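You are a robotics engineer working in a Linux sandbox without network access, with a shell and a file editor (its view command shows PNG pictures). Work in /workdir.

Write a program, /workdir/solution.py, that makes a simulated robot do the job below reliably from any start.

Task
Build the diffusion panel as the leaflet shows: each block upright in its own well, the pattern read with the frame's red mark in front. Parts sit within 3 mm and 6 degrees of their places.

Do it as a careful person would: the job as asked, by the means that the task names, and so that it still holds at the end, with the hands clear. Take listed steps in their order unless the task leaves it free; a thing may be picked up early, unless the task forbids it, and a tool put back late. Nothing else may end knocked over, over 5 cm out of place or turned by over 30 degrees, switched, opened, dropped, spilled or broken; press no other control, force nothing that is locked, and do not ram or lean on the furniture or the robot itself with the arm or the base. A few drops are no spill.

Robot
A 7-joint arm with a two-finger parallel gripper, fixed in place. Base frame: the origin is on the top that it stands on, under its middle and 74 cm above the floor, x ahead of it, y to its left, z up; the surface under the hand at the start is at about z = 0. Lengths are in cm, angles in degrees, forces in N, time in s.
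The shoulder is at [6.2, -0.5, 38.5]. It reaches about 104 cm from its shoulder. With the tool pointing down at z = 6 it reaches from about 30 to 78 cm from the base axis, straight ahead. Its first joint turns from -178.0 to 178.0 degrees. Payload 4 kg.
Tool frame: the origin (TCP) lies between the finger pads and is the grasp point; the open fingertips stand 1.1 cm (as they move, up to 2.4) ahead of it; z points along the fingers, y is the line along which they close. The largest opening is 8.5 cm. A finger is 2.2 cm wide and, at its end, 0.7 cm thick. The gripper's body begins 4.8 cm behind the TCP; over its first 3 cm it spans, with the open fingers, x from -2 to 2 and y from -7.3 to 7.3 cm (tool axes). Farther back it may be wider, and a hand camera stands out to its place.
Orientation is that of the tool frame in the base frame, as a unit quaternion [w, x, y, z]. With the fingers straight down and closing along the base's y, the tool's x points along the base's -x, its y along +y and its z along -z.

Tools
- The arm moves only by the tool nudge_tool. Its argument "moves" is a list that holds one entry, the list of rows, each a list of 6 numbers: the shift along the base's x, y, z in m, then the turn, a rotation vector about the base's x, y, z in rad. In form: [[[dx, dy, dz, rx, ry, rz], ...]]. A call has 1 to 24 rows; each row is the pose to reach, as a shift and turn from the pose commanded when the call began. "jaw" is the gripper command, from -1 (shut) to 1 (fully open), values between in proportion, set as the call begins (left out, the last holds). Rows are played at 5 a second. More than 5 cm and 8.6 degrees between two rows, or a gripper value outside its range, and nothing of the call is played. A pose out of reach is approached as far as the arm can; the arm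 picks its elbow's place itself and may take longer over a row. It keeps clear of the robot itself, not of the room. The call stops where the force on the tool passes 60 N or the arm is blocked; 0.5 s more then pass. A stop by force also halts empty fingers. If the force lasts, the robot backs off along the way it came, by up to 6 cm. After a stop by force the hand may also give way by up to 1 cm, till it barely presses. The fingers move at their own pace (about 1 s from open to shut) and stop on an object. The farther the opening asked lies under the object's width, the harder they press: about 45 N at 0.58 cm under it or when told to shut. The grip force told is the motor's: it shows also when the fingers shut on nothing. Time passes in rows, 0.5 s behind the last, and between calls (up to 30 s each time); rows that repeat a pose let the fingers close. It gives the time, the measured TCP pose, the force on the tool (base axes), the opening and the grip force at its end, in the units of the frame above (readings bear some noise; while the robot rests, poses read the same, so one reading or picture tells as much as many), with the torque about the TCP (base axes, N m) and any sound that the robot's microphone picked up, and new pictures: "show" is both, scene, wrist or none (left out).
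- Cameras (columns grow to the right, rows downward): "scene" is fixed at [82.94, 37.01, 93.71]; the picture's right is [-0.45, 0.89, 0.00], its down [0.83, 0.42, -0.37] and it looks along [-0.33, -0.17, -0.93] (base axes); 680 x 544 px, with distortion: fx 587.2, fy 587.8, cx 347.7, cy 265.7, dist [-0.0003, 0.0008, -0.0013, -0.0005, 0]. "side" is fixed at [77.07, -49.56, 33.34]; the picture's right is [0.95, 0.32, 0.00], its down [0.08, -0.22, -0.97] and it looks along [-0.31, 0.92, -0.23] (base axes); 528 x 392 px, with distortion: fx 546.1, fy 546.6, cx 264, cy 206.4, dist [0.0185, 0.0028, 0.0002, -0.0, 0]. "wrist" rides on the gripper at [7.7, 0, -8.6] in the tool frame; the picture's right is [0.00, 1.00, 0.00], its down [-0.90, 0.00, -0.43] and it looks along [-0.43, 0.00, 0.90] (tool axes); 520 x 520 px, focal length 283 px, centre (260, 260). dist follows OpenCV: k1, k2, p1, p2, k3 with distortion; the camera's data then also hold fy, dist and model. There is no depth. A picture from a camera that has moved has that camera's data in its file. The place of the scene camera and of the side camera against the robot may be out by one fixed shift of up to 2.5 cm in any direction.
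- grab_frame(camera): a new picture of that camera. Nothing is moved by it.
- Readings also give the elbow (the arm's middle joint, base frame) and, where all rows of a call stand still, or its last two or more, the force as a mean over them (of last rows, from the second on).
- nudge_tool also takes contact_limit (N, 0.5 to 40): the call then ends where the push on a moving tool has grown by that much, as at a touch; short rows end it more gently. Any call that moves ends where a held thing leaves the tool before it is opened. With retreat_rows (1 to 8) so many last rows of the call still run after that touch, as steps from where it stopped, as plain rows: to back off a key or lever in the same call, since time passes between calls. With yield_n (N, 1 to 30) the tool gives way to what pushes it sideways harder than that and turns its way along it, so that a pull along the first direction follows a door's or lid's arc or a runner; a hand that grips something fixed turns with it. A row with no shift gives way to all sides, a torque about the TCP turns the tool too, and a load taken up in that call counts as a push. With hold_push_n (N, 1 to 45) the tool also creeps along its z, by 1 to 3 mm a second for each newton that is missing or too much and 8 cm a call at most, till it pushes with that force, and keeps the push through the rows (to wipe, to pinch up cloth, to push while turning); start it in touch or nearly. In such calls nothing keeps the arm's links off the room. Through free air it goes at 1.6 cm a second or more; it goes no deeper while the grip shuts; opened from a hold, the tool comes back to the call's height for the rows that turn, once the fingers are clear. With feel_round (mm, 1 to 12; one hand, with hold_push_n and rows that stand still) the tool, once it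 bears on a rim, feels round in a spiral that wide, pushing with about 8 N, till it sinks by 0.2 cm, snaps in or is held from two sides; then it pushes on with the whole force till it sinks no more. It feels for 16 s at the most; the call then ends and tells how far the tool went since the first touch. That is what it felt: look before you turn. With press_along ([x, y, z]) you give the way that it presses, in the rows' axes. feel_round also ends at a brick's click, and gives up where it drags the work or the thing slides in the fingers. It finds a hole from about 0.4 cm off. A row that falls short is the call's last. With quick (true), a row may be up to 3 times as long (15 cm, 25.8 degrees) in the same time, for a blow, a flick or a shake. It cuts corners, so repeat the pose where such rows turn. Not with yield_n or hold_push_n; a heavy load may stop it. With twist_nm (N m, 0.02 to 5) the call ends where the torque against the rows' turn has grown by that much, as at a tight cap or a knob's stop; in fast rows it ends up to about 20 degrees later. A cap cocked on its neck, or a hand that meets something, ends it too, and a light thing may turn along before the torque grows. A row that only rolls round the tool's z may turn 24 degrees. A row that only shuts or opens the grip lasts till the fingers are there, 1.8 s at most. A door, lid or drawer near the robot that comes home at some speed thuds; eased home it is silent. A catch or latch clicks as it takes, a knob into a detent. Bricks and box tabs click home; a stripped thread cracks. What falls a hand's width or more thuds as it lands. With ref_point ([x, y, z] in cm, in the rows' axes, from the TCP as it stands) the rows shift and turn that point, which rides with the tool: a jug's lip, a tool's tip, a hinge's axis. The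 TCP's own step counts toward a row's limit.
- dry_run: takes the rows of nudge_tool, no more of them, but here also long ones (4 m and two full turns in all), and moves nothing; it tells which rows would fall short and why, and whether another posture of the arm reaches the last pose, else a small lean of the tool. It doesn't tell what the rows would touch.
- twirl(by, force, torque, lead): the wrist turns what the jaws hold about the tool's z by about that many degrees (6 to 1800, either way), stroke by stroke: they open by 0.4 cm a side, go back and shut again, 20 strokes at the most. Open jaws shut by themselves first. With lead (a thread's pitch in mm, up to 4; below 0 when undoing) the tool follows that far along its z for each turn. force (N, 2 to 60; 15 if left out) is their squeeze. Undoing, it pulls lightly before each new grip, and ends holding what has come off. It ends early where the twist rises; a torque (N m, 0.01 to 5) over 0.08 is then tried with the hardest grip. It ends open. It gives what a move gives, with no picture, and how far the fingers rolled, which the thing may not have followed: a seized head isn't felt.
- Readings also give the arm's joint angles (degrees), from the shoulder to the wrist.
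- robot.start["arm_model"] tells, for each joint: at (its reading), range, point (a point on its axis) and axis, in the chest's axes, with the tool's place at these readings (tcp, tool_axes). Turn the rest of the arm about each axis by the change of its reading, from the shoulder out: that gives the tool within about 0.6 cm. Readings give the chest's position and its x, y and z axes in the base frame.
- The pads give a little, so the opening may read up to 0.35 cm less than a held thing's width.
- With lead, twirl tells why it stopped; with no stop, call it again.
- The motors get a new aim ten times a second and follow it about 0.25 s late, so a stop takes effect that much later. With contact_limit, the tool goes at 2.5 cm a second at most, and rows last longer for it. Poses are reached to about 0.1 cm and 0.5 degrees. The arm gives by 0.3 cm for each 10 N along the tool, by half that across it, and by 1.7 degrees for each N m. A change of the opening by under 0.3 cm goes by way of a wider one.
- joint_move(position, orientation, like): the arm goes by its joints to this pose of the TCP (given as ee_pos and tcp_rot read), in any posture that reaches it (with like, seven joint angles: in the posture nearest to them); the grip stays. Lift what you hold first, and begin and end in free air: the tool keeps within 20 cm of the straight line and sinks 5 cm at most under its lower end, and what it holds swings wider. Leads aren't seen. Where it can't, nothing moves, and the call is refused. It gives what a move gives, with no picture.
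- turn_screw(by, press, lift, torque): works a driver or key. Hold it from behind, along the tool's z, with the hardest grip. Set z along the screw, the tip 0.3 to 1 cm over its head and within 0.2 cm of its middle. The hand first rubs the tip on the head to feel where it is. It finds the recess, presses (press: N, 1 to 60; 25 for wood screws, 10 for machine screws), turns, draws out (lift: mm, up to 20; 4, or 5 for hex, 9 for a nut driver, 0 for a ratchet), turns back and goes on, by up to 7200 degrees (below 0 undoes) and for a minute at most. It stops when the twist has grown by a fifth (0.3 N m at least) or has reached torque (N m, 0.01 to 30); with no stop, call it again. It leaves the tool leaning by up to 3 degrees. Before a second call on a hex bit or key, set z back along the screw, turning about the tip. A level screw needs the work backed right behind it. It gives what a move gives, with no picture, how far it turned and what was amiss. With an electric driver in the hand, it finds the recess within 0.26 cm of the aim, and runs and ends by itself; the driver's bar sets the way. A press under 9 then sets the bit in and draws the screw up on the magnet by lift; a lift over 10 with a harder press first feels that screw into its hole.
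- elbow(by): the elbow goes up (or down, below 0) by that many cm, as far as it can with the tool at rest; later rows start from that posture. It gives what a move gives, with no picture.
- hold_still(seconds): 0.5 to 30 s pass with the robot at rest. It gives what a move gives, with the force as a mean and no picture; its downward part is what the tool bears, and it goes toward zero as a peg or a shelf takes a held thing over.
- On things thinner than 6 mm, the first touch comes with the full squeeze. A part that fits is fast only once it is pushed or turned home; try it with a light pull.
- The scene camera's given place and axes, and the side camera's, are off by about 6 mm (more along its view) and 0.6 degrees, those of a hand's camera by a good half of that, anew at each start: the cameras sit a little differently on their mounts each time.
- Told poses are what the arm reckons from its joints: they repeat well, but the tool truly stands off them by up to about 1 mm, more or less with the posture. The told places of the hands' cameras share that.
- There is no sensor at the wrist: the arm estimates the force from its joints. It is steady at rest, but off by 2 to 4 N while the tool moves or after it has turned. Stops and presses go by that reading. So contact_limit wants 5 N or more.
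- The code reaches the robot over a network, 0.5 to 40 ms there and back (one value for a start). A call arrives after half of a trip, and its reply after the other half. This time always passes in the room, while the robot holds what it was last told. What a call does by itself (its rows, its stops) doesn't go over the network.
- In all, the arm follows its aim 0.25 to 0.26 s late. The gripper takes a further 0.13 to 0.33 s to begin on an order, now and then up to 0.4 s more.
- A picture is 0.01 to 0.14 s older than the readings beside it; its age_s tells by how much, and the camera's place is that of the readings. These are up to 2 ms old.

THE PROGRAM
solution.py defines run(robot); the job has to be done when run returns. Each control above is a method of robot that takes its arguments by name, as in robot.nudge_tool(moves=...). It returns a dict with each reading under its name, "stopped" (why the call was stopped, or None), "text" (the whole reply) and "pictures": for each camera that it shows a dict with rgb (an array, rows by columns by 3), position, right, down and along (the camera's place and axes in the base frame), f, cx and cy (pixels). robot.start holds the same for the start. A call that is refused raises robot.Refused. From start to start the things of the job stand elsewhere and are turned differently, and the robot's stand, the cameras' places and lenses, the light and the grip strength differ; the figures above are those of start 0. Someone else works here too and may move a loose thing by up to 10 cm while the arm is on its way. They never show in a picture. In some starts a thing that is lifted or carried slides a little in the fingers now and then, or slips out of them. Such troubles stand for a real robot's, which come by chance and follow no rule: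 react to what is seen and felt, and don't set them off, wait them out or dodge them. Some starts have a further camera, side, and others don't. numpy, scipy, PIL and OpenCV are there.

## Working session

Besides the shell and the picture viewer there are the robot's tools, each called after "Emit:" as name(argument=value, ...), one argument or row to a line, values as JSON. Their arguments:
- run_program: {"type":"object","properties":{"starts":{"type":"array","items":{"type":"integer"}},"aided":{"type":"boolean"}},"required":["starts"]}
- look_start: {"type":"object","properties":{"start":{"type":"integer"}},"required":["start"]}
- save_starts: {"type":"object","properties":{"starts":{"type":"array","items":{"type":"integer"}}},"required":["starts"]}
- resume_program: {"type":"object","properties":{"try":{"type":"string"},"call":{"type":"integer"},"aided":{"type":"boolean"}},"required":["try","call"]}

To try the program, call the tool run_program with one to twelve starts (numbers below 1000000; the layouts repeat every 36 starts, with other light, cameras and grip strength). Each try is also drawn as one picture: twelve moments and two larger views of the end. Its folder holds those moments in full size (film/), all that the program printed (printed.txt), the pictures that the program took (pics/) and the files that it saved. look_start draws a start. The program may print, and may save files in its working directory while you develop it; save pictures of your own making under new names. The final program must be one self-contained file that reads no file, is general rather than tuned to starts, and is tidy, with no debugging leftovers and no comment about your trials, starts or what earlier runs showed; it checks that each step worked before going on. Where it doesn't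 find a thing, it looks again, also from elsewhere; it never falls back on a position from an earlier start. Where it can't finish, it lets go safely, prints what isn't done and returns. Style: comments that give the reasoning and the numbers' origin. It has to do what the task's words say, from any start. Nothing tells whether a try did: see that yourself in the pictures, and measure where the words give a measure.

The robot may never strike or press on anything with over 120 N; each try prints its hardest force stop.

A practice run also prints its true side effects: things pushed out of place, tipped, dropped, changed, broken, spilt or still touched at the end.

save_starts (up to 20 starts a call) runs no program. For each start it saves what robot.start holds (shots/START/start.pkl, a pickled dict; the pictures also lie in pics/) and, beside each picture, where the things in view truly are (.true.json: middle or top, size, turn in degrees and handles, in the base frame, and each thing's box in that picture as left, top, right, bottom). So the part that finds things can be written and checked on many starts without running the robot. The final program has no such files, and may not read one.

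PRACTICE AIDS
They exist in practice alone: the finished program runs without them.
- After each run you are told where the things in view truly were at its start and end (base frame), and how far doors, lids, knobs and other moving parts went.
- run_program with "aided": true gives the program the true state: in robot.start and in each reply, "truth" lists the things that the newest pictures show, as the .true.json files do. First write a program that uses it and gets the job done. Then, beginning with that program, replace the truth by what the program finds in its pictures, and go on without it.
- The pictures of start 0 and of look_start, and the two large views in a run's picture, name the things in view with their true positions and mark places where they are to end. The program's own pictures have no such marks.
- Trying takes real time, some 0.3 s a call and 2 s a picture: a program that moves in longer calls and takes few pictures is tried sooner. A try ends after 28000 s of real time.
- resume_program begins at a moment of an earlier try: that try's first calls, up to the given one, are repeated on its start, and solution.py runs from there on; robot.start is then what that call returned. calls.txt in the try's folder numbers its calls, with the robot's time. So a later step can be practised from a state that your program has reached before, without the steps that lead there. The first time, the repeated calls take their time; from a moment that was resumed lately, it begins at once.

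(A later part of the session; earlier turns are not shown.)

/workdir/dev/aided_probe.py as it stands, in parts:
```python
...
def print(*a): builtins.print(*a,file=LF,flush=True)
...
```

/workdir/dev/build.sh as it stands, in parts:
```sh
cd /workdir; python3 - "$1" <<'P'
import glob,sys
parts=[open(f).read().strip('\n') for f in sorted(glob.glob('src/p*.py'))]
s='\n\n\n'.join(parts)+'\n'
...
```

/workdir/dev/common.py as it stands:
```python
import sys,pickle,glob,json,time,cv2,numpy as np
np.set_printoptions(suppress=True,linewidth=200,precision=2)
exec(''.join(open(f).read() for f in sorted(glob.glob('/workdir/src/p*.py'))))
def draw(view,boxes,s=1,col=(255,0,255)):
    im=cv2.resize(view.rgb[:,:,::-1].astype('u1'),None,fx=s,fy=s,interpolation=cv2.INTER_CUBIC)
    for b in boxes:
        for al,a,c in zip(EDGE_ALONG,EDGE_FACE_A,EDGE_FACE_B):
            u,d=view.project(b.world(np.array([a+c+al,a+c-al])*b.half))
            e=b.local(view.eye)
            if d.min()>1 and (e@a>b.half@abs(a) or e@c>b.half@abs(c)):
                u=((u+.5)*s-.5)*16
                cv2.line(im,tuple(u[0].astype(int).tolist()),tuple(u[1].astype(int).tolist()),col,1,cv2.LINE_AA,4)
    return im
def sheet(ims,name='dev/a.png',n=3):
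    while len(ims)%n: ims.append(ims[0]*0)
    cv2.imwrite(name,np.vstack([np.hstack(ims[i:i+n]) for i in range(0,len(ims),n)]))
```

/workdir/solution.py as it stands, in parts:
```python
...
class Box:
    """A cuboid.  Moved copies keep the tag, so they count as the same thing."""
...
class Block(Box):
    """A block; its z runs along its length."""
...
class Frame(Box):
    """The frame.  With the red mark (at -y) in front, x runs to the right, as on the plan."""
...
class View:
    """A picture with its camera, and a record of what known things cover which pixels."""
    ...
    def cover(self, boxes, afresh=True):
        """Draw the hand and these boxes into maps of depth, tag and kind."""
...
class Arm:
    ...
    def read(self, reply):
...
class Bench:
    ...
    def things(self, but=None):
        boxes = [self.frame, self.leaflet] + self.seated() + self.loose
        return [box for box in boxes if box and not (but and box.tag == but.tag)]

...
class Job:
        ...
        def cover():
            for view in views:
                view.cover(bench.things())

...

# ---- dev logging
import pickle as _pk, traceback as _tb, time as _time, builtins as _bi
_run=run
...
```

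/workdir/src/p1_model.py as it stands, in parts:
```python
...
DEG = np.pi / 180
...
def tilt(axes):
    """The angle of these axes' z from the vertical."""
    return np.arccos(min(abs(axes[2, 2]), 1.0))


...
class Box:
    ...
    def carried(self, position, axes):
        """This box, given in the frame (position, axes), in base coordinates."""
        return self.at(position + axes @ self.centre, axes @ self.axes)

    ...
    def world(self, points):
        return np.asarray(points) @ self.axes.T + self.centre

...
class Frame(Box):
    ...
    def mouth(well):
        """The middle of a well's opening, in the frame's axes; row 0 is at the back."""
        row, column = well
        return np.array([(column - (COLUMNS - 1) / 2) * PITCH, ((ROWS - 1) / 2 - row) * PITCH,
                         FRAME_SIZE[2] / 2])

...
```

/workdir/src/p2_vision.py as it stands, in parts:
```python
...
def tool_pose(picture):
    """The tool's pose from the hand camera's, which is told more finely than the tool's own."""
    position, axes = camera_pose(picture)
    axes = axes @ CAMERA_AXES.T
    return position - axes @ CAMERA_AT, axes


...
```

```bash
cd /workdir; awk -F'[][ ]' '$2>=118 && $2<=160' runs/010_start0/log.txt | cut -c1-230
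```

```text
[119 t=261.5] pick T[59.32 52.09  3.22] lean 0 cost 2.1 tilt 15 head -1 open 5.2 [-0.37 -0.    2.31] (3, 3)
[123 t=271.0] pick done [-0.4  -0.    2.26] 3.6
[125 t=275.1] measure_load done [-0.4  -0.01  2.29] lean 0.1 foot 7.24 [-0.02 -0.04] frame [46.85 27.02  1.97]
[126 t=276.2] insert (3, 3)
[126 t=276.2] line_up (3, 3)
[127 t=278.5] measure_load done [-0.5  0.   2.4] lean 0.7 foot 3.4 [-0.    0.23] frame [47.04 27.04  1.97]
[128 t=279.5] measure_load done [-0.5  0.   2.4] lean 0.4 foot 3.54 [-0.    0.01] frame [47.06 27.03  1.97]
[129 t=281.7] STOP stopped in row 8: the force on the tool changed by as much as was asked; the commanded pose now lies on the row's line, as far along as the tool got [0.3, 0.1, 0.9] [53.17, 31.14, 8.05] [52.2, 53.5, 23.0, 95.9, 
[130 t=282.6] measure_load done [-0.5  0.   2.4] lean 0.2 foot 3.06 [ 0.02 -0.  ] frame [47.13 27.04  1.97]
[131 t=283.9] line_up (3, 3)
[132 t=284.8] measure_load done [-0.5  0.   2.4] lean 0.2 foot 3.55 [ 0.   -0.01] frame [47.1  27.05  1.97]
[133 t=286.9] STOP stopped in row 7: the force on the tool changed by as much as was asked; the commanded pose now lies on the row's line, as far along as the tool got [-1.1, 0.2, 3.0] [53.26, 31.14, 8.05] [52.1, 53.6, 22.9, 95.7,
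[134 t=287.9] measure_load done [-0.5  0.   2.4] lean 0.2 foot 3.08 [ 0.02 -0.11] frame [47.11 27.04  1.97]
[135 t=288.9] line_up (3, 3)
[136 t=289.8] measure_load done [-0.5 -0.   2.4] lean 0.2 foot 3.6 [-0.02 -0.05] frame [47.08 27.04  1.97]
[137 t=292.1] STOP stopped in row 8: the force on the tool changed by as much as was asked; the commanded pose now lies on the row's line, as far along as the tool got [0.4, -0.4, 0.1] [52.99, 31.13, 7.97] [52.7, 53.7, 23.4, 95.8,
[138 t=293.0] measure_load done [-0.5  0.   2.4] lean 0.2 foot 3.02 [0.02 0.16] frame [47.11 27.04  1.97]
[139 t=294.3] line_up (3, 3)
[140 t=295.2] measure_load done [-0.5  0.   2.4] lean 0.2 foot 3.53 [0.04 0.05] frame [47.09 27.03  1.97]
[141 t=297.1] STOP stopped in row 6: the force on the tool changed by as much as was asked; the commanded pose now lies on the row's line, as far along as the tool got [0.8, 0.8, 0.7] [53.28, 31.1, 8.02] [52.4, 53.8, 23.4, 95.4, -
[142 t=298.1] measure_load done [-0.5  0.   2.4] lean 0.1 foot 3.08 [-0.01 -0.1 ] frame [47.15 27.02  1.97]
[143 t=299.1] line_up (3, 3)
[144 t=300.0] measure_load done [-0.5  0.   2.4] lean 0.2 foot 3.58 [ 0.01 -0.12] frame [47.11 27.05  1.97]
[145 t=301.9] STOP stopped in row 7: the force on the tool changed by as much as was asked; the commanded pose now lies on the row's line, as far along as the tool got [-1.3, -0.4, 2.7] [53.04, 31.15, 8.05] [52.4, 53.6, 23.1, 95.7
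[146 t=302.9] measure_load done [-0.5  0.   2.4] lean 0.1 foot 3.08 [0.03 0.08] frame [47.09 27.03  1.97]
[147 t=303.9] line_up (3, 3)
[148 t=304.9] measure_load done [-0.5   0.    2.41] lean 0.2 foot 3.57 [0.  0.1] frame [47.12 27.07  1.97]
[149 t=307.1] STOP stopped in row 8: the force on the tool changed by as much as was asked; the commanded pose now lies on the row's line, as far along as the tool got [0.2, -0.6, 0.3] [53.17, 31.04, 8.03] [52.2, 53.5, 22.9, 95.9,
[150 t=308.1] measure_load done [-0.5 -0.   2.4] lean 0.1 foot 3.11 [-0.06 -0.01] frame [47.12 27.06  1.97]
[151 t=309.1] line_up (3, 3)
[152 t=310.1] measure_load done [-0.5 -0.   2.4] lean 0.1 foot 3.57 [-0.08  0.03] frame [47.09 27.03  1.97]
[153 t=312.2] STOP stopped in row 8: the force on the tool changed by as much as was asked; the commanded pose now lies on the row's line, as far along as the tool got [0.6, -0.1, -0.5] [53.12, 31.16, 8.02] [52.3, 53.6, 22.9, 95.8
[154 t=313.1] measure_load done [-0.5  0.   2.4] lean 0.1 foot 3.1 [0.05 0.02] frame [47.11 27.04  1.97]
[155 t=314.2] PRINT Looking again, as the block won't go into its well.
```

```bash
cd /workdir && ls runs/010_start0 runs/010_start0/pics | head -30; python3 - <<'P'
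import pickle
log=pickle.load(open('/workdir/runs/010_start0/log.pkl','rb'))
for i in (0,1,2,3,125,127):
    print(i,log[i][0],list(log[i][2]['pictures'].keys()))
print(log[127][2].keys()); print(log[127][2]['truth'][:2]); print(log[127][2]['pictures'])
P
ls runs/010_start0/pics | grep -c png; head -5 runs/010_start0/calls.txt | cut -c1-200
```

```text
runs/010_start0:
calls.txt
film
film.png
log.pkl
log.txt
pics
printed.txt
solution.py

runs/010_start0/pics:
000_scene.json
000_scene.png
000_side.json
000_side.png
000_wrist.json
000_wrist.png
003_wrist.json
003_wrist.png
004_wrist.json
004_wrist.png
005_wrist.json
005_wrist.png
006_wrist.json
006_wrist.png
008_wrist.json
008_wrist.png
009_wrist.json
009_wrist.png
011_wrist.json
0 start ['scene', 'wrist', 'side']
1 nudge_tool []
2 nudge_tool ['wrist']
3 nudge_tool ['wrist']
125 nudge_tool ['wrist']
127 nudge_tool ['wrist']
dict_keys(['stopped', 'text', 'time_s', 'ee_pos', 'tcp_rot', 'force', 'moment', 'width', 'gripper_force', 'joint angles', 'elbow', "joints allow a turn about the tool's z of", 'chest position', 'chest axes', 'truth', 'pictures'])
[{'name': 'panel frame', 'centre': [46.8, 27.0, 2.2], 'size': [23.3, 19.2, 2.5], 'yaw': 90.0, 'tilt': 0, 'foot_top_z': [0.9, 3.4]}, {'name': 'panel block', 'centre': [53.0, 22.9, 4.9], 'size': [3.6, 3.6, 5.0], 'yaw': 0.0, 'tilt': 0, 'foot_top_z': [2.4, 7.4]}]
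{'wrist': {'position': array([57.97, 31.18, 18.71]), 'right': array([ 4.3e-03, -1.0e+00,  2.0e-04]), 'down': array([-0.9836, -0.0042,  0.1808]), 'along': array([-0.1807, -0.001 , -0.9835]), 'f': 282.9, 'cx': 260.0, 'cy': 260.0, 'age_s': 0.049}}
458
1 5.5 s nudge_tool
2 6.6 s nudge_tool
3 8.3 s nudge_tool
4 10.1 s nudge_tool
5 11.8 s nudge_tool
```

```bash
cd /workdir && cat > dev/replay.py <<'P'
# usage: python3 dev/replay.py RUN [lastcall] : replays the run's own solution.py against its log, stores the job's state before each picture is used
import sys,pickle,json,cv2,numpy as np,os
run=sys.argv[1]; last=int(sys.argv[2]) if len(sys.argv)>2 else 10**6
src=open(run+'/solution.py').read().split('# ---- dev logging')[0]
exec(src); _run=globals()['run']; run=sys.argv[1]
log=pickle.load(open(run+'/log.pkl','rb'))
def reply(i):
    r=dict(log[i][2]); r['pictures']={k:dict(p,rgb=cv2.imread(f'{run}/pics/{i+1 if i else 0:03d}_{k}.png')[:,:,::-1]) for k,p in r['pictures'].items()}; return r
class End(BaseException): pass
class R:
    Refused=KeyError; start=reply(0); n=0
    def __getattr__(s,name):
        def call(**k):
            R.n+=1
            if R.n>=min(len(log),last): raise End
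            if 'moves' in k and np.abs(np.array(k['moves'][0][-1])-log[R.n][1]['moves'][0][-1]).max()>2e-3: print('diverged',R.n); raise End
            return reply(R.n)
        return call
states={}
def plain(b): return b and (type(b).__name__,b.kind,b.centre,b.axes,b.half,b.tag)
v0=Job.view
def view(s):
    v=v0(s); b=s.bench
    states[R.n]=dict(mount=s.mount,cast=s.cast,grip=plain(s.grip),frame=plain(b.frame),mat=plain(b.mat),leaflet=plain(b.leaflet),plan=b.plan,placed={w:plain(x) for w,x in b.placed.items()},loose=[plain(x) for x in b.loose],failures=list(b.failures),by=sys._getframe(1).f_code.co_name)
    return v
Job.view=view
try: _run(R())
except End: pass
pickle.dump(states,open(run+'/states.pkl','wb')); print(run,len(states),R.n)
P
cat >> dev/common.py <<'P'
def unplain(p):
    if not p: return None
    n,k,c,a,h,t=p
    b=Block(k,c,a) if n=='Block' else Frame(c,a) if n=='Frame' else Box(c,a,h)
    b.tag=t+100000; return b
class Run:
    def __init__(s,name):
        s.dir=glob.glob(f'/workdir/runs/{name}')[0]; s.log=pickle.load(open(s.dir+'/log.pkl','rb')); s.states=pickle.load(open(s.dir+'/states.pkl','rb'))
    def reply(s,i):
        r=dict(s.log[i][2]); r['pictures']={k:dict(p,rgb=cv2.imread(f'{s.dir}/pics/{i+1 if i else 0:03d}_{k}.png')[:,:,::-1]) for k,p in r['pictures'].items()}; return r
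    def job(s,i):
        st=s.states[i]
        class R: start=s.reply(i)
        j=Job(R); b=j.bench; j.mount,j.cast,j.grip=st['mount'],st['cast'],unplain(st['grip'])
        b.frame,b.mat,b.leaflet=map(unplain,(st['frame'],st['mat'],st['leaflet'])); b.plan=st['plan']
        b.placed={w:unplain(x) for w,x in st['placed'].items()}; b.loose=[unplain(x) for x in st['loose']]; b.failures=list(st['failures']); return j
    def view(s,i,job=None):
        job=job or s.job(i); r=s.reply(i); v=View(r['pictures']['wrist'],r['width'],job.mount,job.cast); v.cover(job.bench.things()); return v
    def truth(s,i):
        while 'truth' not in s.log[i][2] or not s.log[i][2]['pictures']: i-=1
        return s.log[i][2]['truth']
P
(python3 dev/replay.py runs/010_start0 540; python3 dev/replay.py runs/010_start35;python3 dev/replay.py runs/010_start3 ) & (python3 dev/replay.py runs/010_start28; python3 dev/replay.py runs/010_start9 570; python3 dev/replay.py runs/010_start5); wait
```

```text
[ WARN:0@1.279] global loadsave.cpp:275 findDecoder imread_('runs/010_start28/pics/007_wrist.png'): can't open/read file: check file path/integrity
Traceback (most recent call last):
  File "/workdir/dev/replay.py", line 27, in <module>
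    try: _run(R())
         ~~~~^^^^^
  File "<string>", line 1534, in run
  File "<string>", line 1275, in get_bearings
  File "<string>", line 1254, in views_along
  File "<string>", line 1243, in view_of
  File "<string>", line 1214, in travel
  File "<string>", line 948, in follow
  File "/workdir/dev/replay.py", line 17, in call
    return reply(R.n)
  File "/workdir/dev/replay.py", line 8, in reply
    r=dict(log[i][2]); r['pictures']={k:dict(p,rgb=cv2.imread(f'{run}/pics/{i+1 if i else 0:03d}_{k}.png')[:,:,::-1]) for k,p in r['pictures'].items()}; return r
                                                   ~~~~~~~~~~~~~~~~~~~~~~~~~~~~~~~~~~~~~~~~~~~~~~~~~~~~~~~^^^^^^^^^^
TypeError: 'NoneType' object is not subscriptable
[ WARN:0@1.313] global loadsave.cpp:275 findDecoder imread_('runs/010_start0/pics/007_wrist.png'): can't open/read file: check file path/integrity
Traceback (most recent call last):
  File "/workdir/dev/replay.py", line 27, in <module>
    try: _run(R())
         ~~~~^^^^^
  File "<string>", line 1534, in run
  File "<string>", line 1275, in get_bearings
  File "<string>", line 1254, in views_along
  File "<string>", line 1243, in view_of
  File "<string>", line 1214, in travel
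  File "<string>", line 948, in follow
  File "/workdir/dev/replay.py", line 17, in call
    return reply(R.n)
  File "/workdir/dev/replay.py", line 8, in reply
    r=dict(log[i][2]); r['pictures']={k:dict(p,rgb=cv2.imread(f'{run}/pics/{i+1 if i else 0:03d}_{k}.png')[:,:,::-1]) for k,p in r['pictures'].items()}; return r
                                                   ~~~~~~~~~~~~~~~~~~~~~~~~~~~~~~~~~~~~~~~~~~~~~~~~~~~~~~~^^^^^^^^^^
TypeError: 'NoneType' object is not subscriptable
[ WARN:0@1.079] global loadsave.cpp:275 findDecoder imread_('runs/010_start9/pics/007_wrist.png'): can't open/read file: check file path/integrity
Traceback (most recent call last):
  File "/workdir/dev/replay.py", line 27, in <module>
    try: _run(R())
         ~~~~^^^^^
  File "<string>", line 1534, in run
  File "<string>", line 1275, in get_bearings
  File "<string>", line 1254, in views_along
  File "<string>", line 1243, in view_of
  File "<string>", line 1214, in travel
  File "<string>", line 948, in follow
  File "/workdir/dev/replay.py", line 17, in call
    return reply(R.n)
  File "/workdir/dev/replay.py", line 8, in reply
    r=dict(log[i][2]); r['pictures']={k:dict(p,rgb=cv2.imread(f'{run}/pics/{i+1 if i else 0:03d}_{k}.png')[:,:,::-1]) for k,p in r['pictures'].items()}; return r
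                                                   ~~~~~~~~~~~~~~~~~~~~~~~~~~~~~~~~~~~~~~~~~~~~~~~~~~~~~~~^^^^^^^^^^
TypeError: 'NoneType' object is not subscriptable
[ WARN:0@1.062] global loadsave.cpp:275 findDecoder imread_('runs/010_start35/pics/007_wrist.png'): can't open/read file: check file path/integrity
Traceback (most recent call last):
  File "/workdir/dev/replay.py", line 27, in <module>
    try: _run(R())
         ~~~~^^^^^
  File "<string>", line 1534, in run
  File "<string>", line 1275, in get_bearings
  File "<string>", line 1254, in views_along
  File "<string>", line 1243, in view_of
  File "<string>", line 1214, in travel
  File "<string>", line 948, in follow
  File "/workdir/dev/replay.py", line 17, in call
    return reply(R.n)
  File "/workdir/dev/replay.py", line 8, in reply
    r=dict(log[i][2]); r['pictures']={k:dict(p,rgb=cv2.imread(f'{run}/pics/{i+1 if i else 0:03d}_{k}.png')[:,:,::-1]) for k,p in r['pictures'].items()}; return r
                                                   ~~~~~~~~~~~~~~~~~~~~~~~~~~~~~~~~~~~~~~~~~~~~~~~~~~~~~~~^^^^^^^^^^
TypeError: 'NoneType' object is not subscriptable
[ WARN:0@1.129] global loadsave.cpp:275 findDecoder imread_('runs/010_start3/pics/007_wrist.png'): can't open/read file: check file path/integrity
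Traceback (most recent call last):
  File "/workdir/dev/replay.py", line 27, in <module>
    try: _run(R())
         ~~~~^^^^^
  File "<string>", line 1534, in run
  File "<string>", line 1275, in get_bearings
  File "<string>", line 1254, in views_along
  File "<string>", line 1243, in view_of
  File "<string>", line 1214, in travel
  File "<string>", line 948, in follow
  File "/workdir/dev/replay.py", line 17, in call
    return reply(R.n)
  File "/workdir/dev/replay.py", line 8, in reply
    r=dict(log[i][2]); r['pictures']={k:dict(p,rgb=cv2.imread(f'{run}/pics/{i+1 if i else 0:03d}_{k}.png')[:,:,::-1]) for k,p in r['pictures'].items()}; return r
                                                   ~~~~~~~~~~~~~~~~~~~~~~~~~~~~~~~~~~~~~~~~~~~~~~~~~~~~~~~^^^^^^^^^^
TypeError: 'NoneType' object is not subscriptable
[ WARN:0@1.036] global loadsave.cpp:275 findDecoder imread_('runs/010_start5/pics/008_wrist.png'): can't open/read file: check file path/integrity
Traceback (most recent call last):
  File "/workdir/dev/replay.py", line 27, in <module>
    try: _run(R())
         ~~~~^^^^^
  File "<string>", line 1534, in run
  File "<string>", line 1275, in get_bearings
  File "<string>", line 1254, in views_along
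  File "<string>", line 1243, in view_of
  File "<string>", line 1214, in travel
  File "<string>", line 948, in follow
  File "/workdir/dev/replay.py", line 17, in call
    return reply(R.n)
  File "/workdir/dev/replay.py", line 8, in reply
    r=dict(log[i][2]); r['pictures']={k:dict(p,rgb=cv2.imread(f'{run}/pics/{i+1 if i else 0:03d}_{k}.png')[:,:,::-1]) for k,p in r['pictures'].items()}; return r
                                                   ~~~~~~~~~~~~~~~~~~~~~~~~~~~~~~~~~~~~~~~~~~~~~~~~~~~~~~~^^^^^^^^^^
TypeError: 'NoneType' object is not subscriptable
```

```bash
cd /workdir && python3 - <<'P'
import pickle,json,glob
log=pickle.load(open('/workdir/runs/010_start0/log.pkl','rb'))
print([(i,list(l[2]['pictures']['wrist']['position'])) for i,l in enumerate(log[:12]) if l[2]['pictures']])
print([(f[-14:-11],json.load(open(f))['position']) for f in sorted(glob.glob('runs/010_start0/pics/*wrist.json'))[:9]])
print(sum('wrist' in l[2]['pictures'] for l in log), len(glob.glob('runs/010_start0/pics/*wrist.json')), sorted(glob.glob('runs/010_start0/pics/*wrist.json'))[-1])
P
```

```text
[(0, [np.float64(46.0), np.float64(-8.75), np.float64(39.29)]), (2, [np.float64(52.46), np.float64(1.82), np.float64(39.64)]), (3, [np.float64(52.37), np.float64(15.55), np.float64(39.63)]), (4, [np.float64(52.43), np.float64(29.31), np.float64(39.63)]), (5, [np.float64(52.48), np.float64(43.04), np.float64(39.66)]), (6, [np.float64(51.72), np.float64(55.78), np.float64(39.65)]), (7, [np.float64(46.47), np.float64(30.47), np.float64(28.76)]), (8, [np.float64(59.6), np.float64(26.86), np.float64(25.5)]), (9, [np.float64(39.01), np.float64(26.81), np.float64(27.85)]), (10, [np.float64(47.24), np.float64(23.29), np.float64(28.74)]), (11, [np.float64(42.29), np.float64(38.3), np.float64(31.35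)])]
[('000', [46.0, -8.75, 39.29]), ('003', [52.46, 1.82, 39.64]), ('004', [52.37, 15.55, 39.63]), ('005', [52.43, 29.31, 39.63]), ('006', [52.48, 43.04, 39.66]), ('008', [51.72, 55.78, 39.65]), ('009', [46.47, 30.47, 28.76]), ('011', [59.6, 26.86, 25.5]), ('012', [39.01, 26.81, 27.85])]
456 456 runs/010_start0/pics/686_wrist.json
```

```bash
cd /workdir && python3 - <<'P'
import re
m='''def picmap(d,log):
    out={}
    for k in ('wrist','scene','side'):
        fs=sorted(glob.glob(f'{d}/pics/*_{k}.png'),key=lambda f:int(f.split('/')[-1].split('_')[0]))
        out.update({(i,k):f for i,f in zip([i for i,l in enumerate(log) if k in l[2]['pictures']],fs)})
    return out
'''
s=open('dev/replay.py').read()
s=s.replace("def reply(i):","import glob\n"+m+"PM=picmap(run,log)\ndef reply(i):").replace("f'{run}/pics/{i+1 if i else 0:03d}_{k}.png'","PM[i,k]")
open('dev/replay.py','w').write(s)
s=open('dev/common.py').read()
s=s.replace("class Run:",m+"class Run:").replace("f'{s.dir}/pics/{i+1 if i else 0:03d}_{k}.png'","s.pm[i,k]").replace("s.states=pickle","s.pm=picmap(s.dir,s.log); s.states=pickle")
open('dev/common.py','w').write(s)
P
(python3 dev/replay.py runs/010_start0 565; python3 dev/replay.py runs/010_start35;python3 dev/replay.py runs/010_start3 ) 2>&1 | tail -8 & (python3 dev/replay.py runs/010_start28; python3 dev/replay.py runs/010_start9 570; python3 dev/replay.py runs/010_start5) 2>&1 | tail -8; wait
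```

```text
Looking again, as the hand didn't get through (out of reach).
Looking again, as the hand didn't get through (out of reach).
Looking again, as the hand didn't get through (out of reach).
Looking again, as the hand didn't get through (out of reach).
Looking again, as the hand didn't get through (out of reach).
Looking again, as the hand didn't get through (out of reach).
Not done: no block in the wells [(0, 1), (1, 0), (1, 3), (2, 0), (2, 1), (2, 2), (2, 4), (3, 2), (3, 4)] (row from the back, column from the left).
runs/010_start5 121 246
Looking again, as the block won't go into its well.
The panel is built.
runs/010_start35 309 498
Looking again, as the orange block isn't where it was.
Looking again, as the orange block has left the fingers.
Looking again, as the brown block has left the fingers.
The panel is built.
runs/010_start3 204 308
```

```bash
cd /workdir && for s in 0 35 9 28 3 5; do echo == $s; python3 - $s <<'P'
import sys,re
L=open(f'/workdir/runs/010_start{sys.argv[1]}/log.txt').read().split('\n')
cur=None;n=0
for l in L:
    if ' pick ' in l and 'done' not in l or 'PRINT' in l and 'Look' not in l:
        if cur and n>1: print(n,cur)
        cur=re.sub(r'\s+',' ',l);n=0
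        if int(l[1:].split()[0])>570: break
    if 'line_up' in l: n+=1
P
done; cat > dev/t1.py <<'P'
exec(open('/workdir/dev/common.py').read())
r=Run('010_start0'); ims=[]
for i in (125,127,128):
    j=r.job(i+2 if i==125 else i+1); v=r.view(i,j)
    ims.append(draw(v,[j.grip.carried(*v.tool)]+[Box(j.bench.frame.world(Frame.mouth(w)),j.bench.frame.axes,(1.85,1.85,0)) for w in Frame.wells],1.3))
sheet(ims); print(j.mount)
P
python3 dev/t1.py
```

```text
== 0
3 [34 t=88.7] pick C[52.32 45.07 2.22] lean 0 cost 3.1 tilt 0 head 1 open 5.2 [0. 0. 2.72] (1, 4)
14 [119 t=261.5] pick T[59.32 52.09 3.22] lean 0 cost 2.1 tilt 15 head -1 open 5.2 [-0.37 -0. 2.31] (3, 3)
3 [242 t=495.8] pick T[45.87 10.03 3.22] lean 0 cost 0.9 tilt 0 head 89 open 5.2 [0. 0. 2.12] (0, 0)
8 [295 t=605.0] pick O[45.3 2.02 4.22] lean 0 cost 3.2 tilt 0 head -3 open 5.2 [0. 0. 4.72] (2, 1)
3 [383 t=813.9] pick O[44.8 53.95 4.22] lean 0 cost 3.6 tilt 0 head 79 open 5.2 [0. 0. 4.72] (2, 4)
3 [416 t=878.8] pick B[38.32 2.18 5.22] lean 0 cost 0.0 tilt 0 head -2 open 5.2 [0. 0. 4.12] (0, 1)
14 [446 t=936.6] pick B[45.33 59.08 5.22] lean 0 cost 2.2 tilt 15 head 3 open 5.2 [-0.89 0. 4.24] (3, 4)
== 35
3 [35 t=92.5] pick C[52.36 9.02 2.35] lean 0 cost 3.2 tilt 0 head 2 open 5.2 [0. 0. 2.72] (1, 1)
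3 [65 t=150.6] pick C[59.37 9.02 2.35] lean 0 cost 1.4 tilt 0 head -3 open 5.2 [0. 0. 2.22] (2, 3)
3 [84 t=185.3] pick C[59.37 2.02 2.35] lean 0 cost 1.4 tilt 0 head -4 open 5.2 [0. 0. 2.22] (3, 0)
3 [103 t=218.8] pick T[45.34 9.03 3.35] lean 0 cost 0.8 tilt 0 head -3 open 5.2 [0. 0. 2.12] (0, 0)
3 [154 t=320.1] pick T[52.29 52.13 3.35] lean 0 cost 3.7 tilt 0 head -90 open 5.2 [0. 0. 3.72] (3, 1)
14 [173 t=354.1] pick T[59.32 52.07 3.35] lean 0 cost 2.7 tilt 15 head 89 open 5.2 [-0.37 0. 2.31] (3, 3)
3 [256 t=483.3] pick T[52.71 7.78 3.35] lean 0 cost 0.1 tilt 0 head -0 open 5.2 [0. 0. 2.12] (3, 3)
8 [299 t=565.9] pick O[46.24 0.32 4.35] lean 0 cost 2.9 tilt 0 head -77 open 5.2 [0. 0. 4.72] (2, 1)
8 [413 t=785.5] pick B[45.34 -4.95 5.35] lean 0 cost 0.1 tilt 0 head 3 open 5.2 [0. 0. 4.12] (3, 4)
3 [462 t=871.8] pick B[54.22 57.77 5.35] lean 0 cost 3.9 tilt 15 head 79 open 5.2 [-1.03 -0. 5.34] (2, 0)
== 9
14 [111 t=246.4] pick T[59.18 52.09 3.42] lean 0 cost 2.1 tilt 15 head -0 open 5.2 [-0.37 -0. 2.31] (3, 3)
8 [309 t=620.4] pick O[46.29 3.14 4.42] lean 0 cost 1.9 tilt 0 head 11 open 4.4 [0. 0. 3.12] (2, 1)
7 [402 t=800.5] pick B[45.3 -4.97 5.42] lean 0 cost 0.0 tilt 0 head 2 open 5.2 [0. 0. 4.12] (3, 4)
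2 [466 t=953.8] pick B[42.81 46.04 5.42] lean 0 cost 0.5 tilt 0 head -0 open 5.2 [0. 0. 4.12] (2, 2)
8 [482 t=983.9] pick B[45.18 59.05 5.42] lean 0 cost 2.2 tilt 15 head 4 open 5.2 [-0.89 0. 4.24] (3, 4)
== 28
3 [18 t=57.4] pick C[53.18 7.64 2.37] lean 0 cost 3.2 tilt 0 head 3 open 5.2 [0. 0. 2.72] (0, 2)
3 [37 t=89.8] pick C[52.86 43.69 2.37] lean 0 cost 3.6 tilt 0 head -89 open 5.2 [0. 0. 2.72] (1, 1)
3 [86 t=190.9] pick C[60.24 0.7 2.37] lean 0 cost 1.3 tilt 0 head -3 open 5.2 [0. 0. 2.22] (3, 0)
14 [149 t=310.8] pick T[59.79 50.75 3.37] lean 0 cost 2.1 tilt 15 head -0 open 5.2 [-0.37 -0. 2.31] (3, 3)
5 [295 t=564.1] pick C[60.65 -0.86 2.37] lean 0 cost 3.1 tilt 0 head 0 open 5.2 [0. 0. 2.72] (2, 3)
5 [366 t=702.8] pick O[45.79 50.59 4.37] lean 0 cost 3.1 tilt 0 head -0 open 5.2 [0. 0. 4.72] (2, 1)
2 [459 t=894.3] pick B[52.72 57.68 5.37] lean 0 cost 3.4 tilt 15 head -1 open 5.2 [-1.03 -0. 5.34] (2, 2)
== 3
3 [31 t=82.9] pick C[52.33 9.01 2.44] lean 0 cost 3.2 tilt 0 head 2 open 5.2 [0. 0. 2.72] (1, 1)
3 [175 t=377.1] pick O[45.96 46.01 4.44] lean 0 cost 1.0 tilt 0 head -20 open 5.2 [0. 0. 3.12] (2, 1)
== 5
5 [57 t=139.9] pick C[59.47 2.16 2.42] lean 0 cost 1.3 tilt 0 head -4 open 5.2 [0. 0. 2.22] (3, 0)
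5 [95 t=206.2] pick T[45.51 9.24 3.42] lean 0 cost 3.6 tilt 0 head 87 open 5.2 [0. 0. 3.72] (0, 4)Traceback (most recent call last):
  File "/workdir/dev/t1.py", line 4, in <module>
    j=r.job(i+2 if i==125 else i+1); v=r.view(i,j)
  File "<string>", line 34, in job
KeyError: 129
```

View /workdir/dev/a.png

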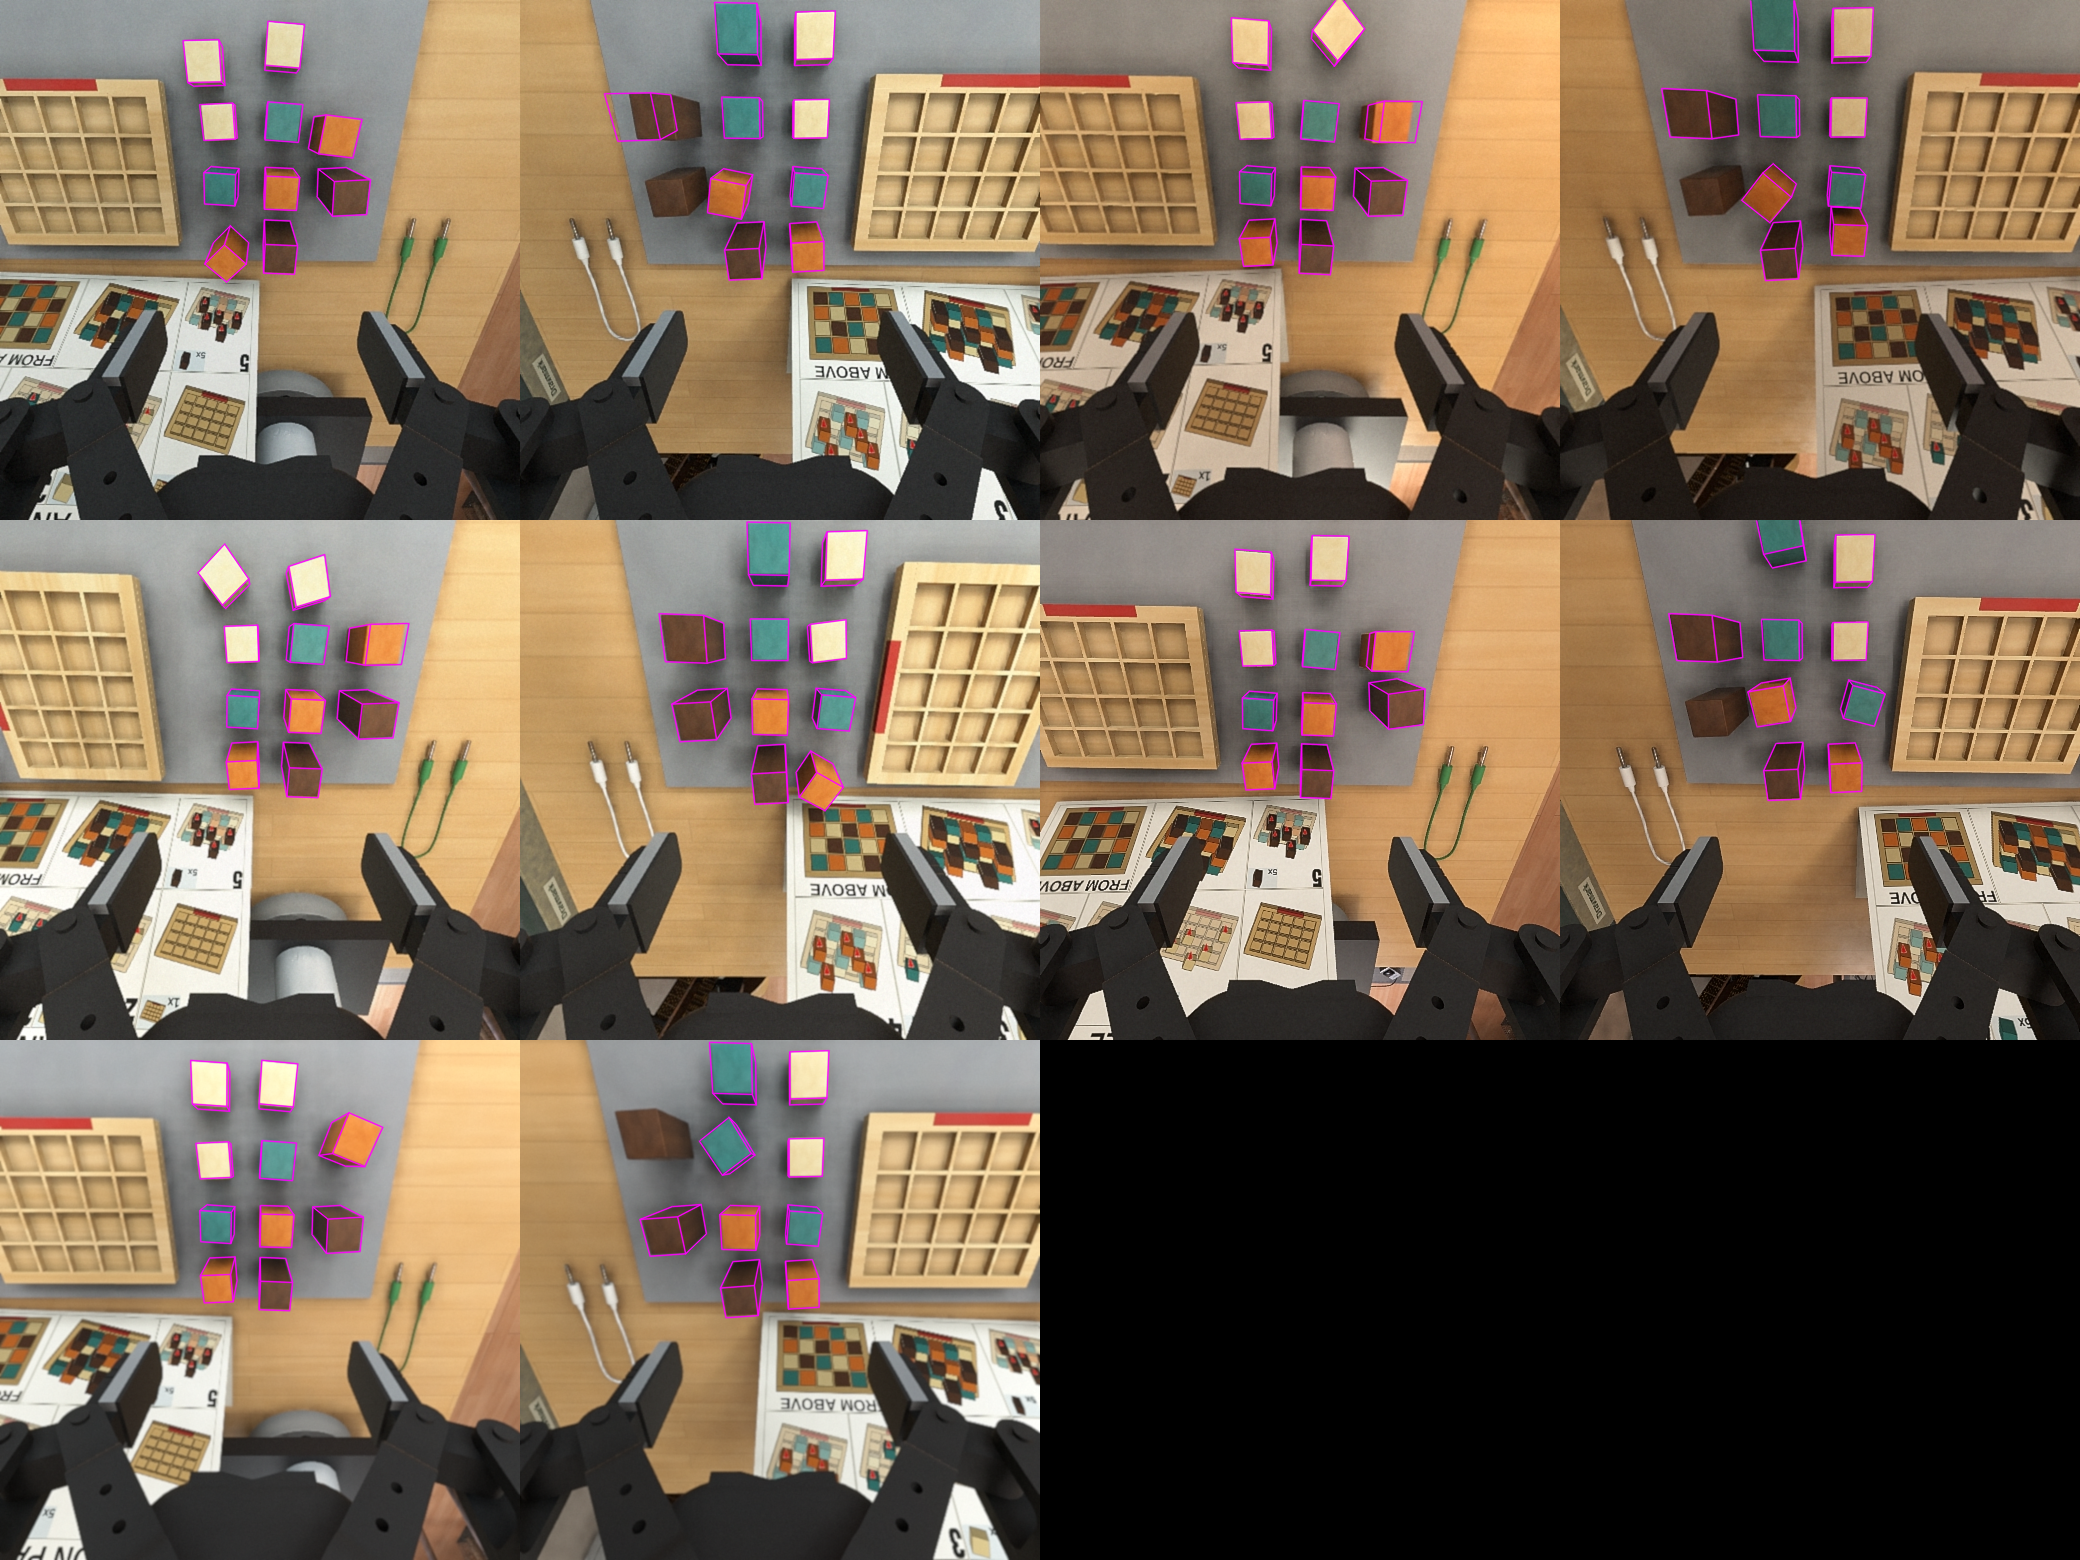

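```bash
cd /workdir && rm dev/a.png dev/b.png dev/sheet?.png; cat > dev/t1.py <<'P'
exec(open('/workdir/dev/common.py').read())
ims=[]
for spec in sys.argv[1:]:
    n,i=spec.split(':'); i=int(i); r=Run(n)
    j=r.job(min(k for k in r.states if k>i)); v=r.view(i,j)
    ims.append(draw(v,[j.grip.carried(*v.tool)]+[Box(j.bench.frame.world(Frame.mouth(w)),j.bench.frame.axes,(1.85,1.85,0)) for w in Frame.wells],1))
    print(j.mount, j.bench.frame.centre)
sheet(ims)
P
grep -A8 'pick O\[45.3' runs/010_start0/log.txt | cut -c1-150 | head -9;  grep -A8 'pick B\[45.3  *-4.97' runs/010_start9/log.txt | cut -c1-150| head -9; python3 dev/t1.py 010_start0:125 010_start0:127 010_start0:128
```

```text
[295 t=605.0] pick O[45.3   2.02  4.22] lean 0 cost 3.2 tilt 0 head -3 open 5.2 [0.   0.   4.72] (2, 1)
[299 t=612.7] pick done [ 0.02 -0.    4.73] 3.6
[301 t=617.4] measure_load done [0.02 0.   4.68] lean 0.1 foot 11.21 [0.06 0.03] frame [46.88 27.17  1.97]
[302 t=618.4] insert (2, 1)
[302 t=618.4] line_up (2, 1)
[303 t=622.3] measure_load done [-0.13  0.02  4.84] lean 0.1 foot 3.41 [-0.01  0.11] frame [46.88 27.13  1.97]
[304 t=624.6] STOP stopped in row 8: the force on the tool changed by as much as was asked; the commanded pose now lies on the row's line, as far alon
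[305 t=625.5] measure_load done [-0.13  0.02  4.84] lean 0.3 foot 2.99 [0.03 0.05] frame [46.88 27.13  1.97]
[306 t=626.8] line_up (2, 1)
[402 t=800.5] pick B[45.3  -4.97  5.42] lean 0 cost 0.0 tilt 0 head 2 open 5.2 [0.   0.   4.12] (3, 4)
[406 t=809.0] pick done [-0.02  0.    4.08] 3.59
[408 t=815.3] measure_load done [-0.02 -0.    4.18] lean 0.3 foot 11.31 [-0.02  0.3 ] frame [47.09 27.02  2.17]
[409 t=816.4] insert (3, 4)
[409 t=816.4] line_up (3, 4)
[410 t=820.3] measure_load done [-0.02  0.    4.15] lean 0.3 foot 3.82 [0.   0.11] frame [47.22 27.02  2.17]
[411 t=822.4] STOP stopped in row 7: the force on the tool changed by as much as was asked; the commanded pose now lies on the row's line, as far alon
[412 t=823.3] measure_load done [-0.02  0.    4.15] lean 0.2 foot 3.36 [-0.01  0.02] frame [47.29 27.03  2.17]
[413 t=824.3] line_up (3, 4)
[-0.12 -0.25 -0.24 -0.   -0.   -0.01] [46.85 27.02  1.97]
[-0.12 -0.25 -0.24 -0.   -0.   -0.01] [47.04 27.04  1.97]
[-0.12 -0.25 -0.24 -0.   -0.   -0.01] [47.06 27.03  1.97]
```

View /workdir/dev/a.png

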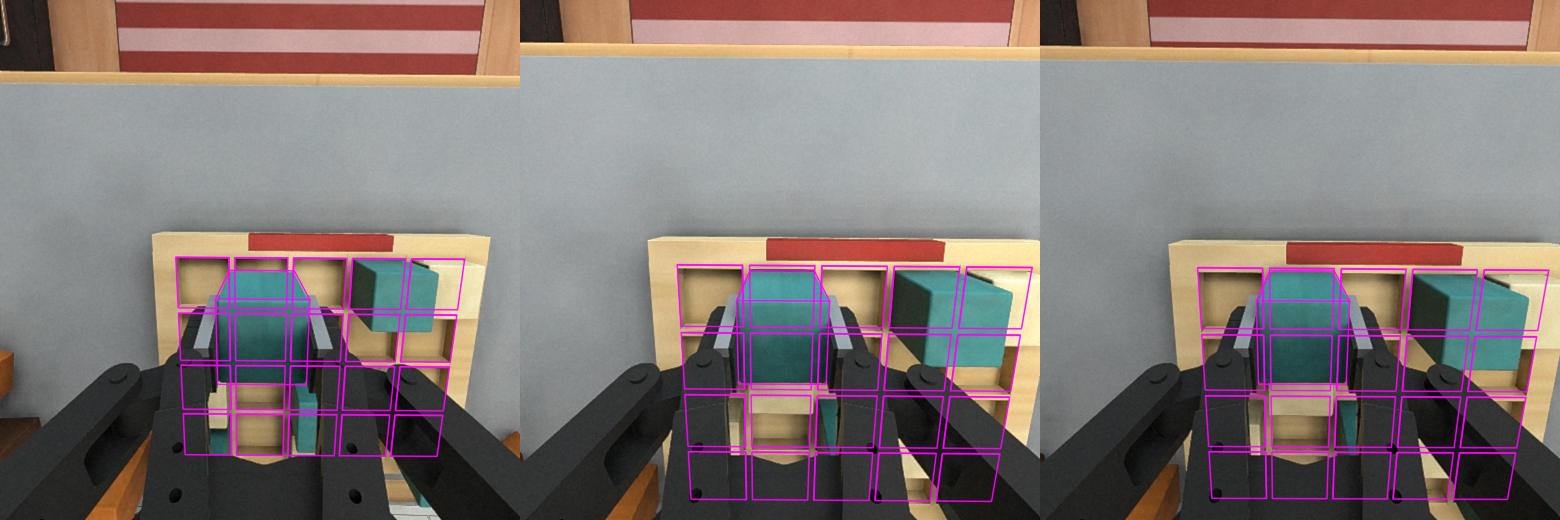

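```bash
cd /workdir && grep -A7 'pick O\[46.29' runs/010_start9/log.txt | grep measure| cut -c1-150; grep -A7 'pick O\[46.24' runs/010_start35/log.txt | grep measure| cut -c1-150;  python3 dev/t1.py 010_start0:301 010_start0:303 010_start9:317
```

```text
[315 t=632.8] measure_load done [0.03 0.   3.13] lean 0.1 foot 11.38 [ 0.03 -0.02] frame [46.79 27.02  2.17]
[317 t=637.7] measure_load done [-0.11  0.02  3.26] lean 0.2 foot 3.62 [-0.06  0.15] frame [46.81 27.02  2.17]
[319 t=640.8] measure_load done [-0.11  0.02  3.25] lean 0.2 foot 3.29 [ 0.01 -0.06] frame [46.79 27.01  2.17]
[305 t=580.7] measure_load done [-0.01  0.01  4.79] lean 0.2 foot 11.24 [-0.    0.02] frame [48.8  26.23  2.1 ]
[307 t=585.7] measure_load done [-0.16  0.04  4.94] lean 0.2 foot 3.53 [-0.09  0.14] frame [48.81 26.24  2.1 ]
[309 t=589.0] measure_load done [-0.16  0.03  4.94] lean 0.2 foot 3.12 [ 0.01 -0.01] frame [48.83 26.23  2.1 ]
[-0.12 -0.25 -0.24 -0.   -0.   -0.01] [46.88 27.17  1.97]
[-0.12 -0.25 -0.24 -0.   -0.   -0.01] [46.88 27.13  1.97]
[ 0.06 -0.26  0.37 -0.    0.    0.  ] [46.81 27.02  2.17]
```

View /workdir/dev/a.png

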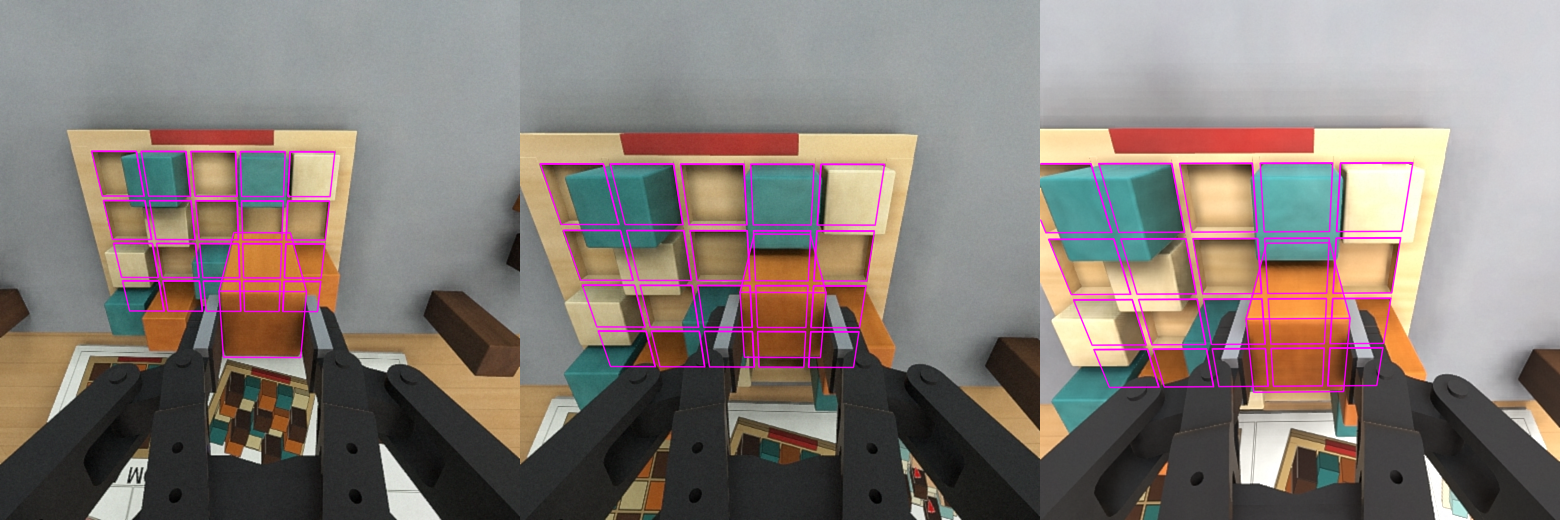

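```bash
cd /workdir && cat > dev/t2.py <<'P'
exec(open('/workdir/dev/common.py').read())
for d in sorted(glob.glob('runs/00[89]_*')+glob.glob('runs/01*')):
    try: log=pickle.load(open(d+'/log.pkl','rb'))
    except Exception: continue
    prev=None
    for i,(n,k,r) in enumerate(log):
        if not(2.5<r['width']<3.9): prev=None; continue
        if 'wrist' not in r['pictures'] or 'truth' not in r: continue
        p,a=tool_pose(r['pictures']['wrist'])
        c=[((np.array(t['centre'])-p)@a,t) for t in r['truth'] if t['name']=='panel block']
        c=[x for x in c if abs(x[0][1])<0.5 and abs(x[0][0])<2.2 and 0<x[0][2]<7]
        if not c: continue
        q,t=min(c,key=lambda x:np.linalg.norm(x[0]))
        if prev is not None and np.linalg.norm(q-prev[0])>0.2: print(d[5:],i,'d',q-prev[0],'tilt',t['tilt'],'tool tilt',round(tilt(a)/DEG),'len',t['size'][2],'was',prev[0],'stop' if r['stopped'] else '')
        prev=q,t
P
python3 dev/t2.py | head -70; cp solution.py /tmp/sol_keep.py; cat > solution.py <<'P'
import numpy as np
def run(robot):
    def P(r): print(r['time_s'],r['ee_pos'],r['tcp_rot'],r['force'],r['stopped'],'|',r['text'][:300].split('time_s')[0])
    P(robot.start)
    P(robot.nudge_tool(moves=[[[0,0,-0.002*k,0,0,0] for k in range(1,8)]],contact_limit=7))
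    r=robot.nudge_tool(moves=[[[0]*6]*3],hold_push_n=8,feel_round=4,press_along=[0,0,-1],show='wrist'); print(r['text'][:900]); P(r)
    P(robot.nudge_tool(moves=[[[0]*6]*3]))
    P(robot.nudge_tool(moves=[[[0]*6]*3],jaw=0.1))
    P(robot.nudge_tool(moves=[[[0,0,0.01,0,0,0]]*3],show='wrist'))
P
```

```text
010_start35 457 d [ 0.21 -0.01  0.07] tilt 0 tool tilt 0 len 9.0 was [-0.09  0.03  4.29] 
```

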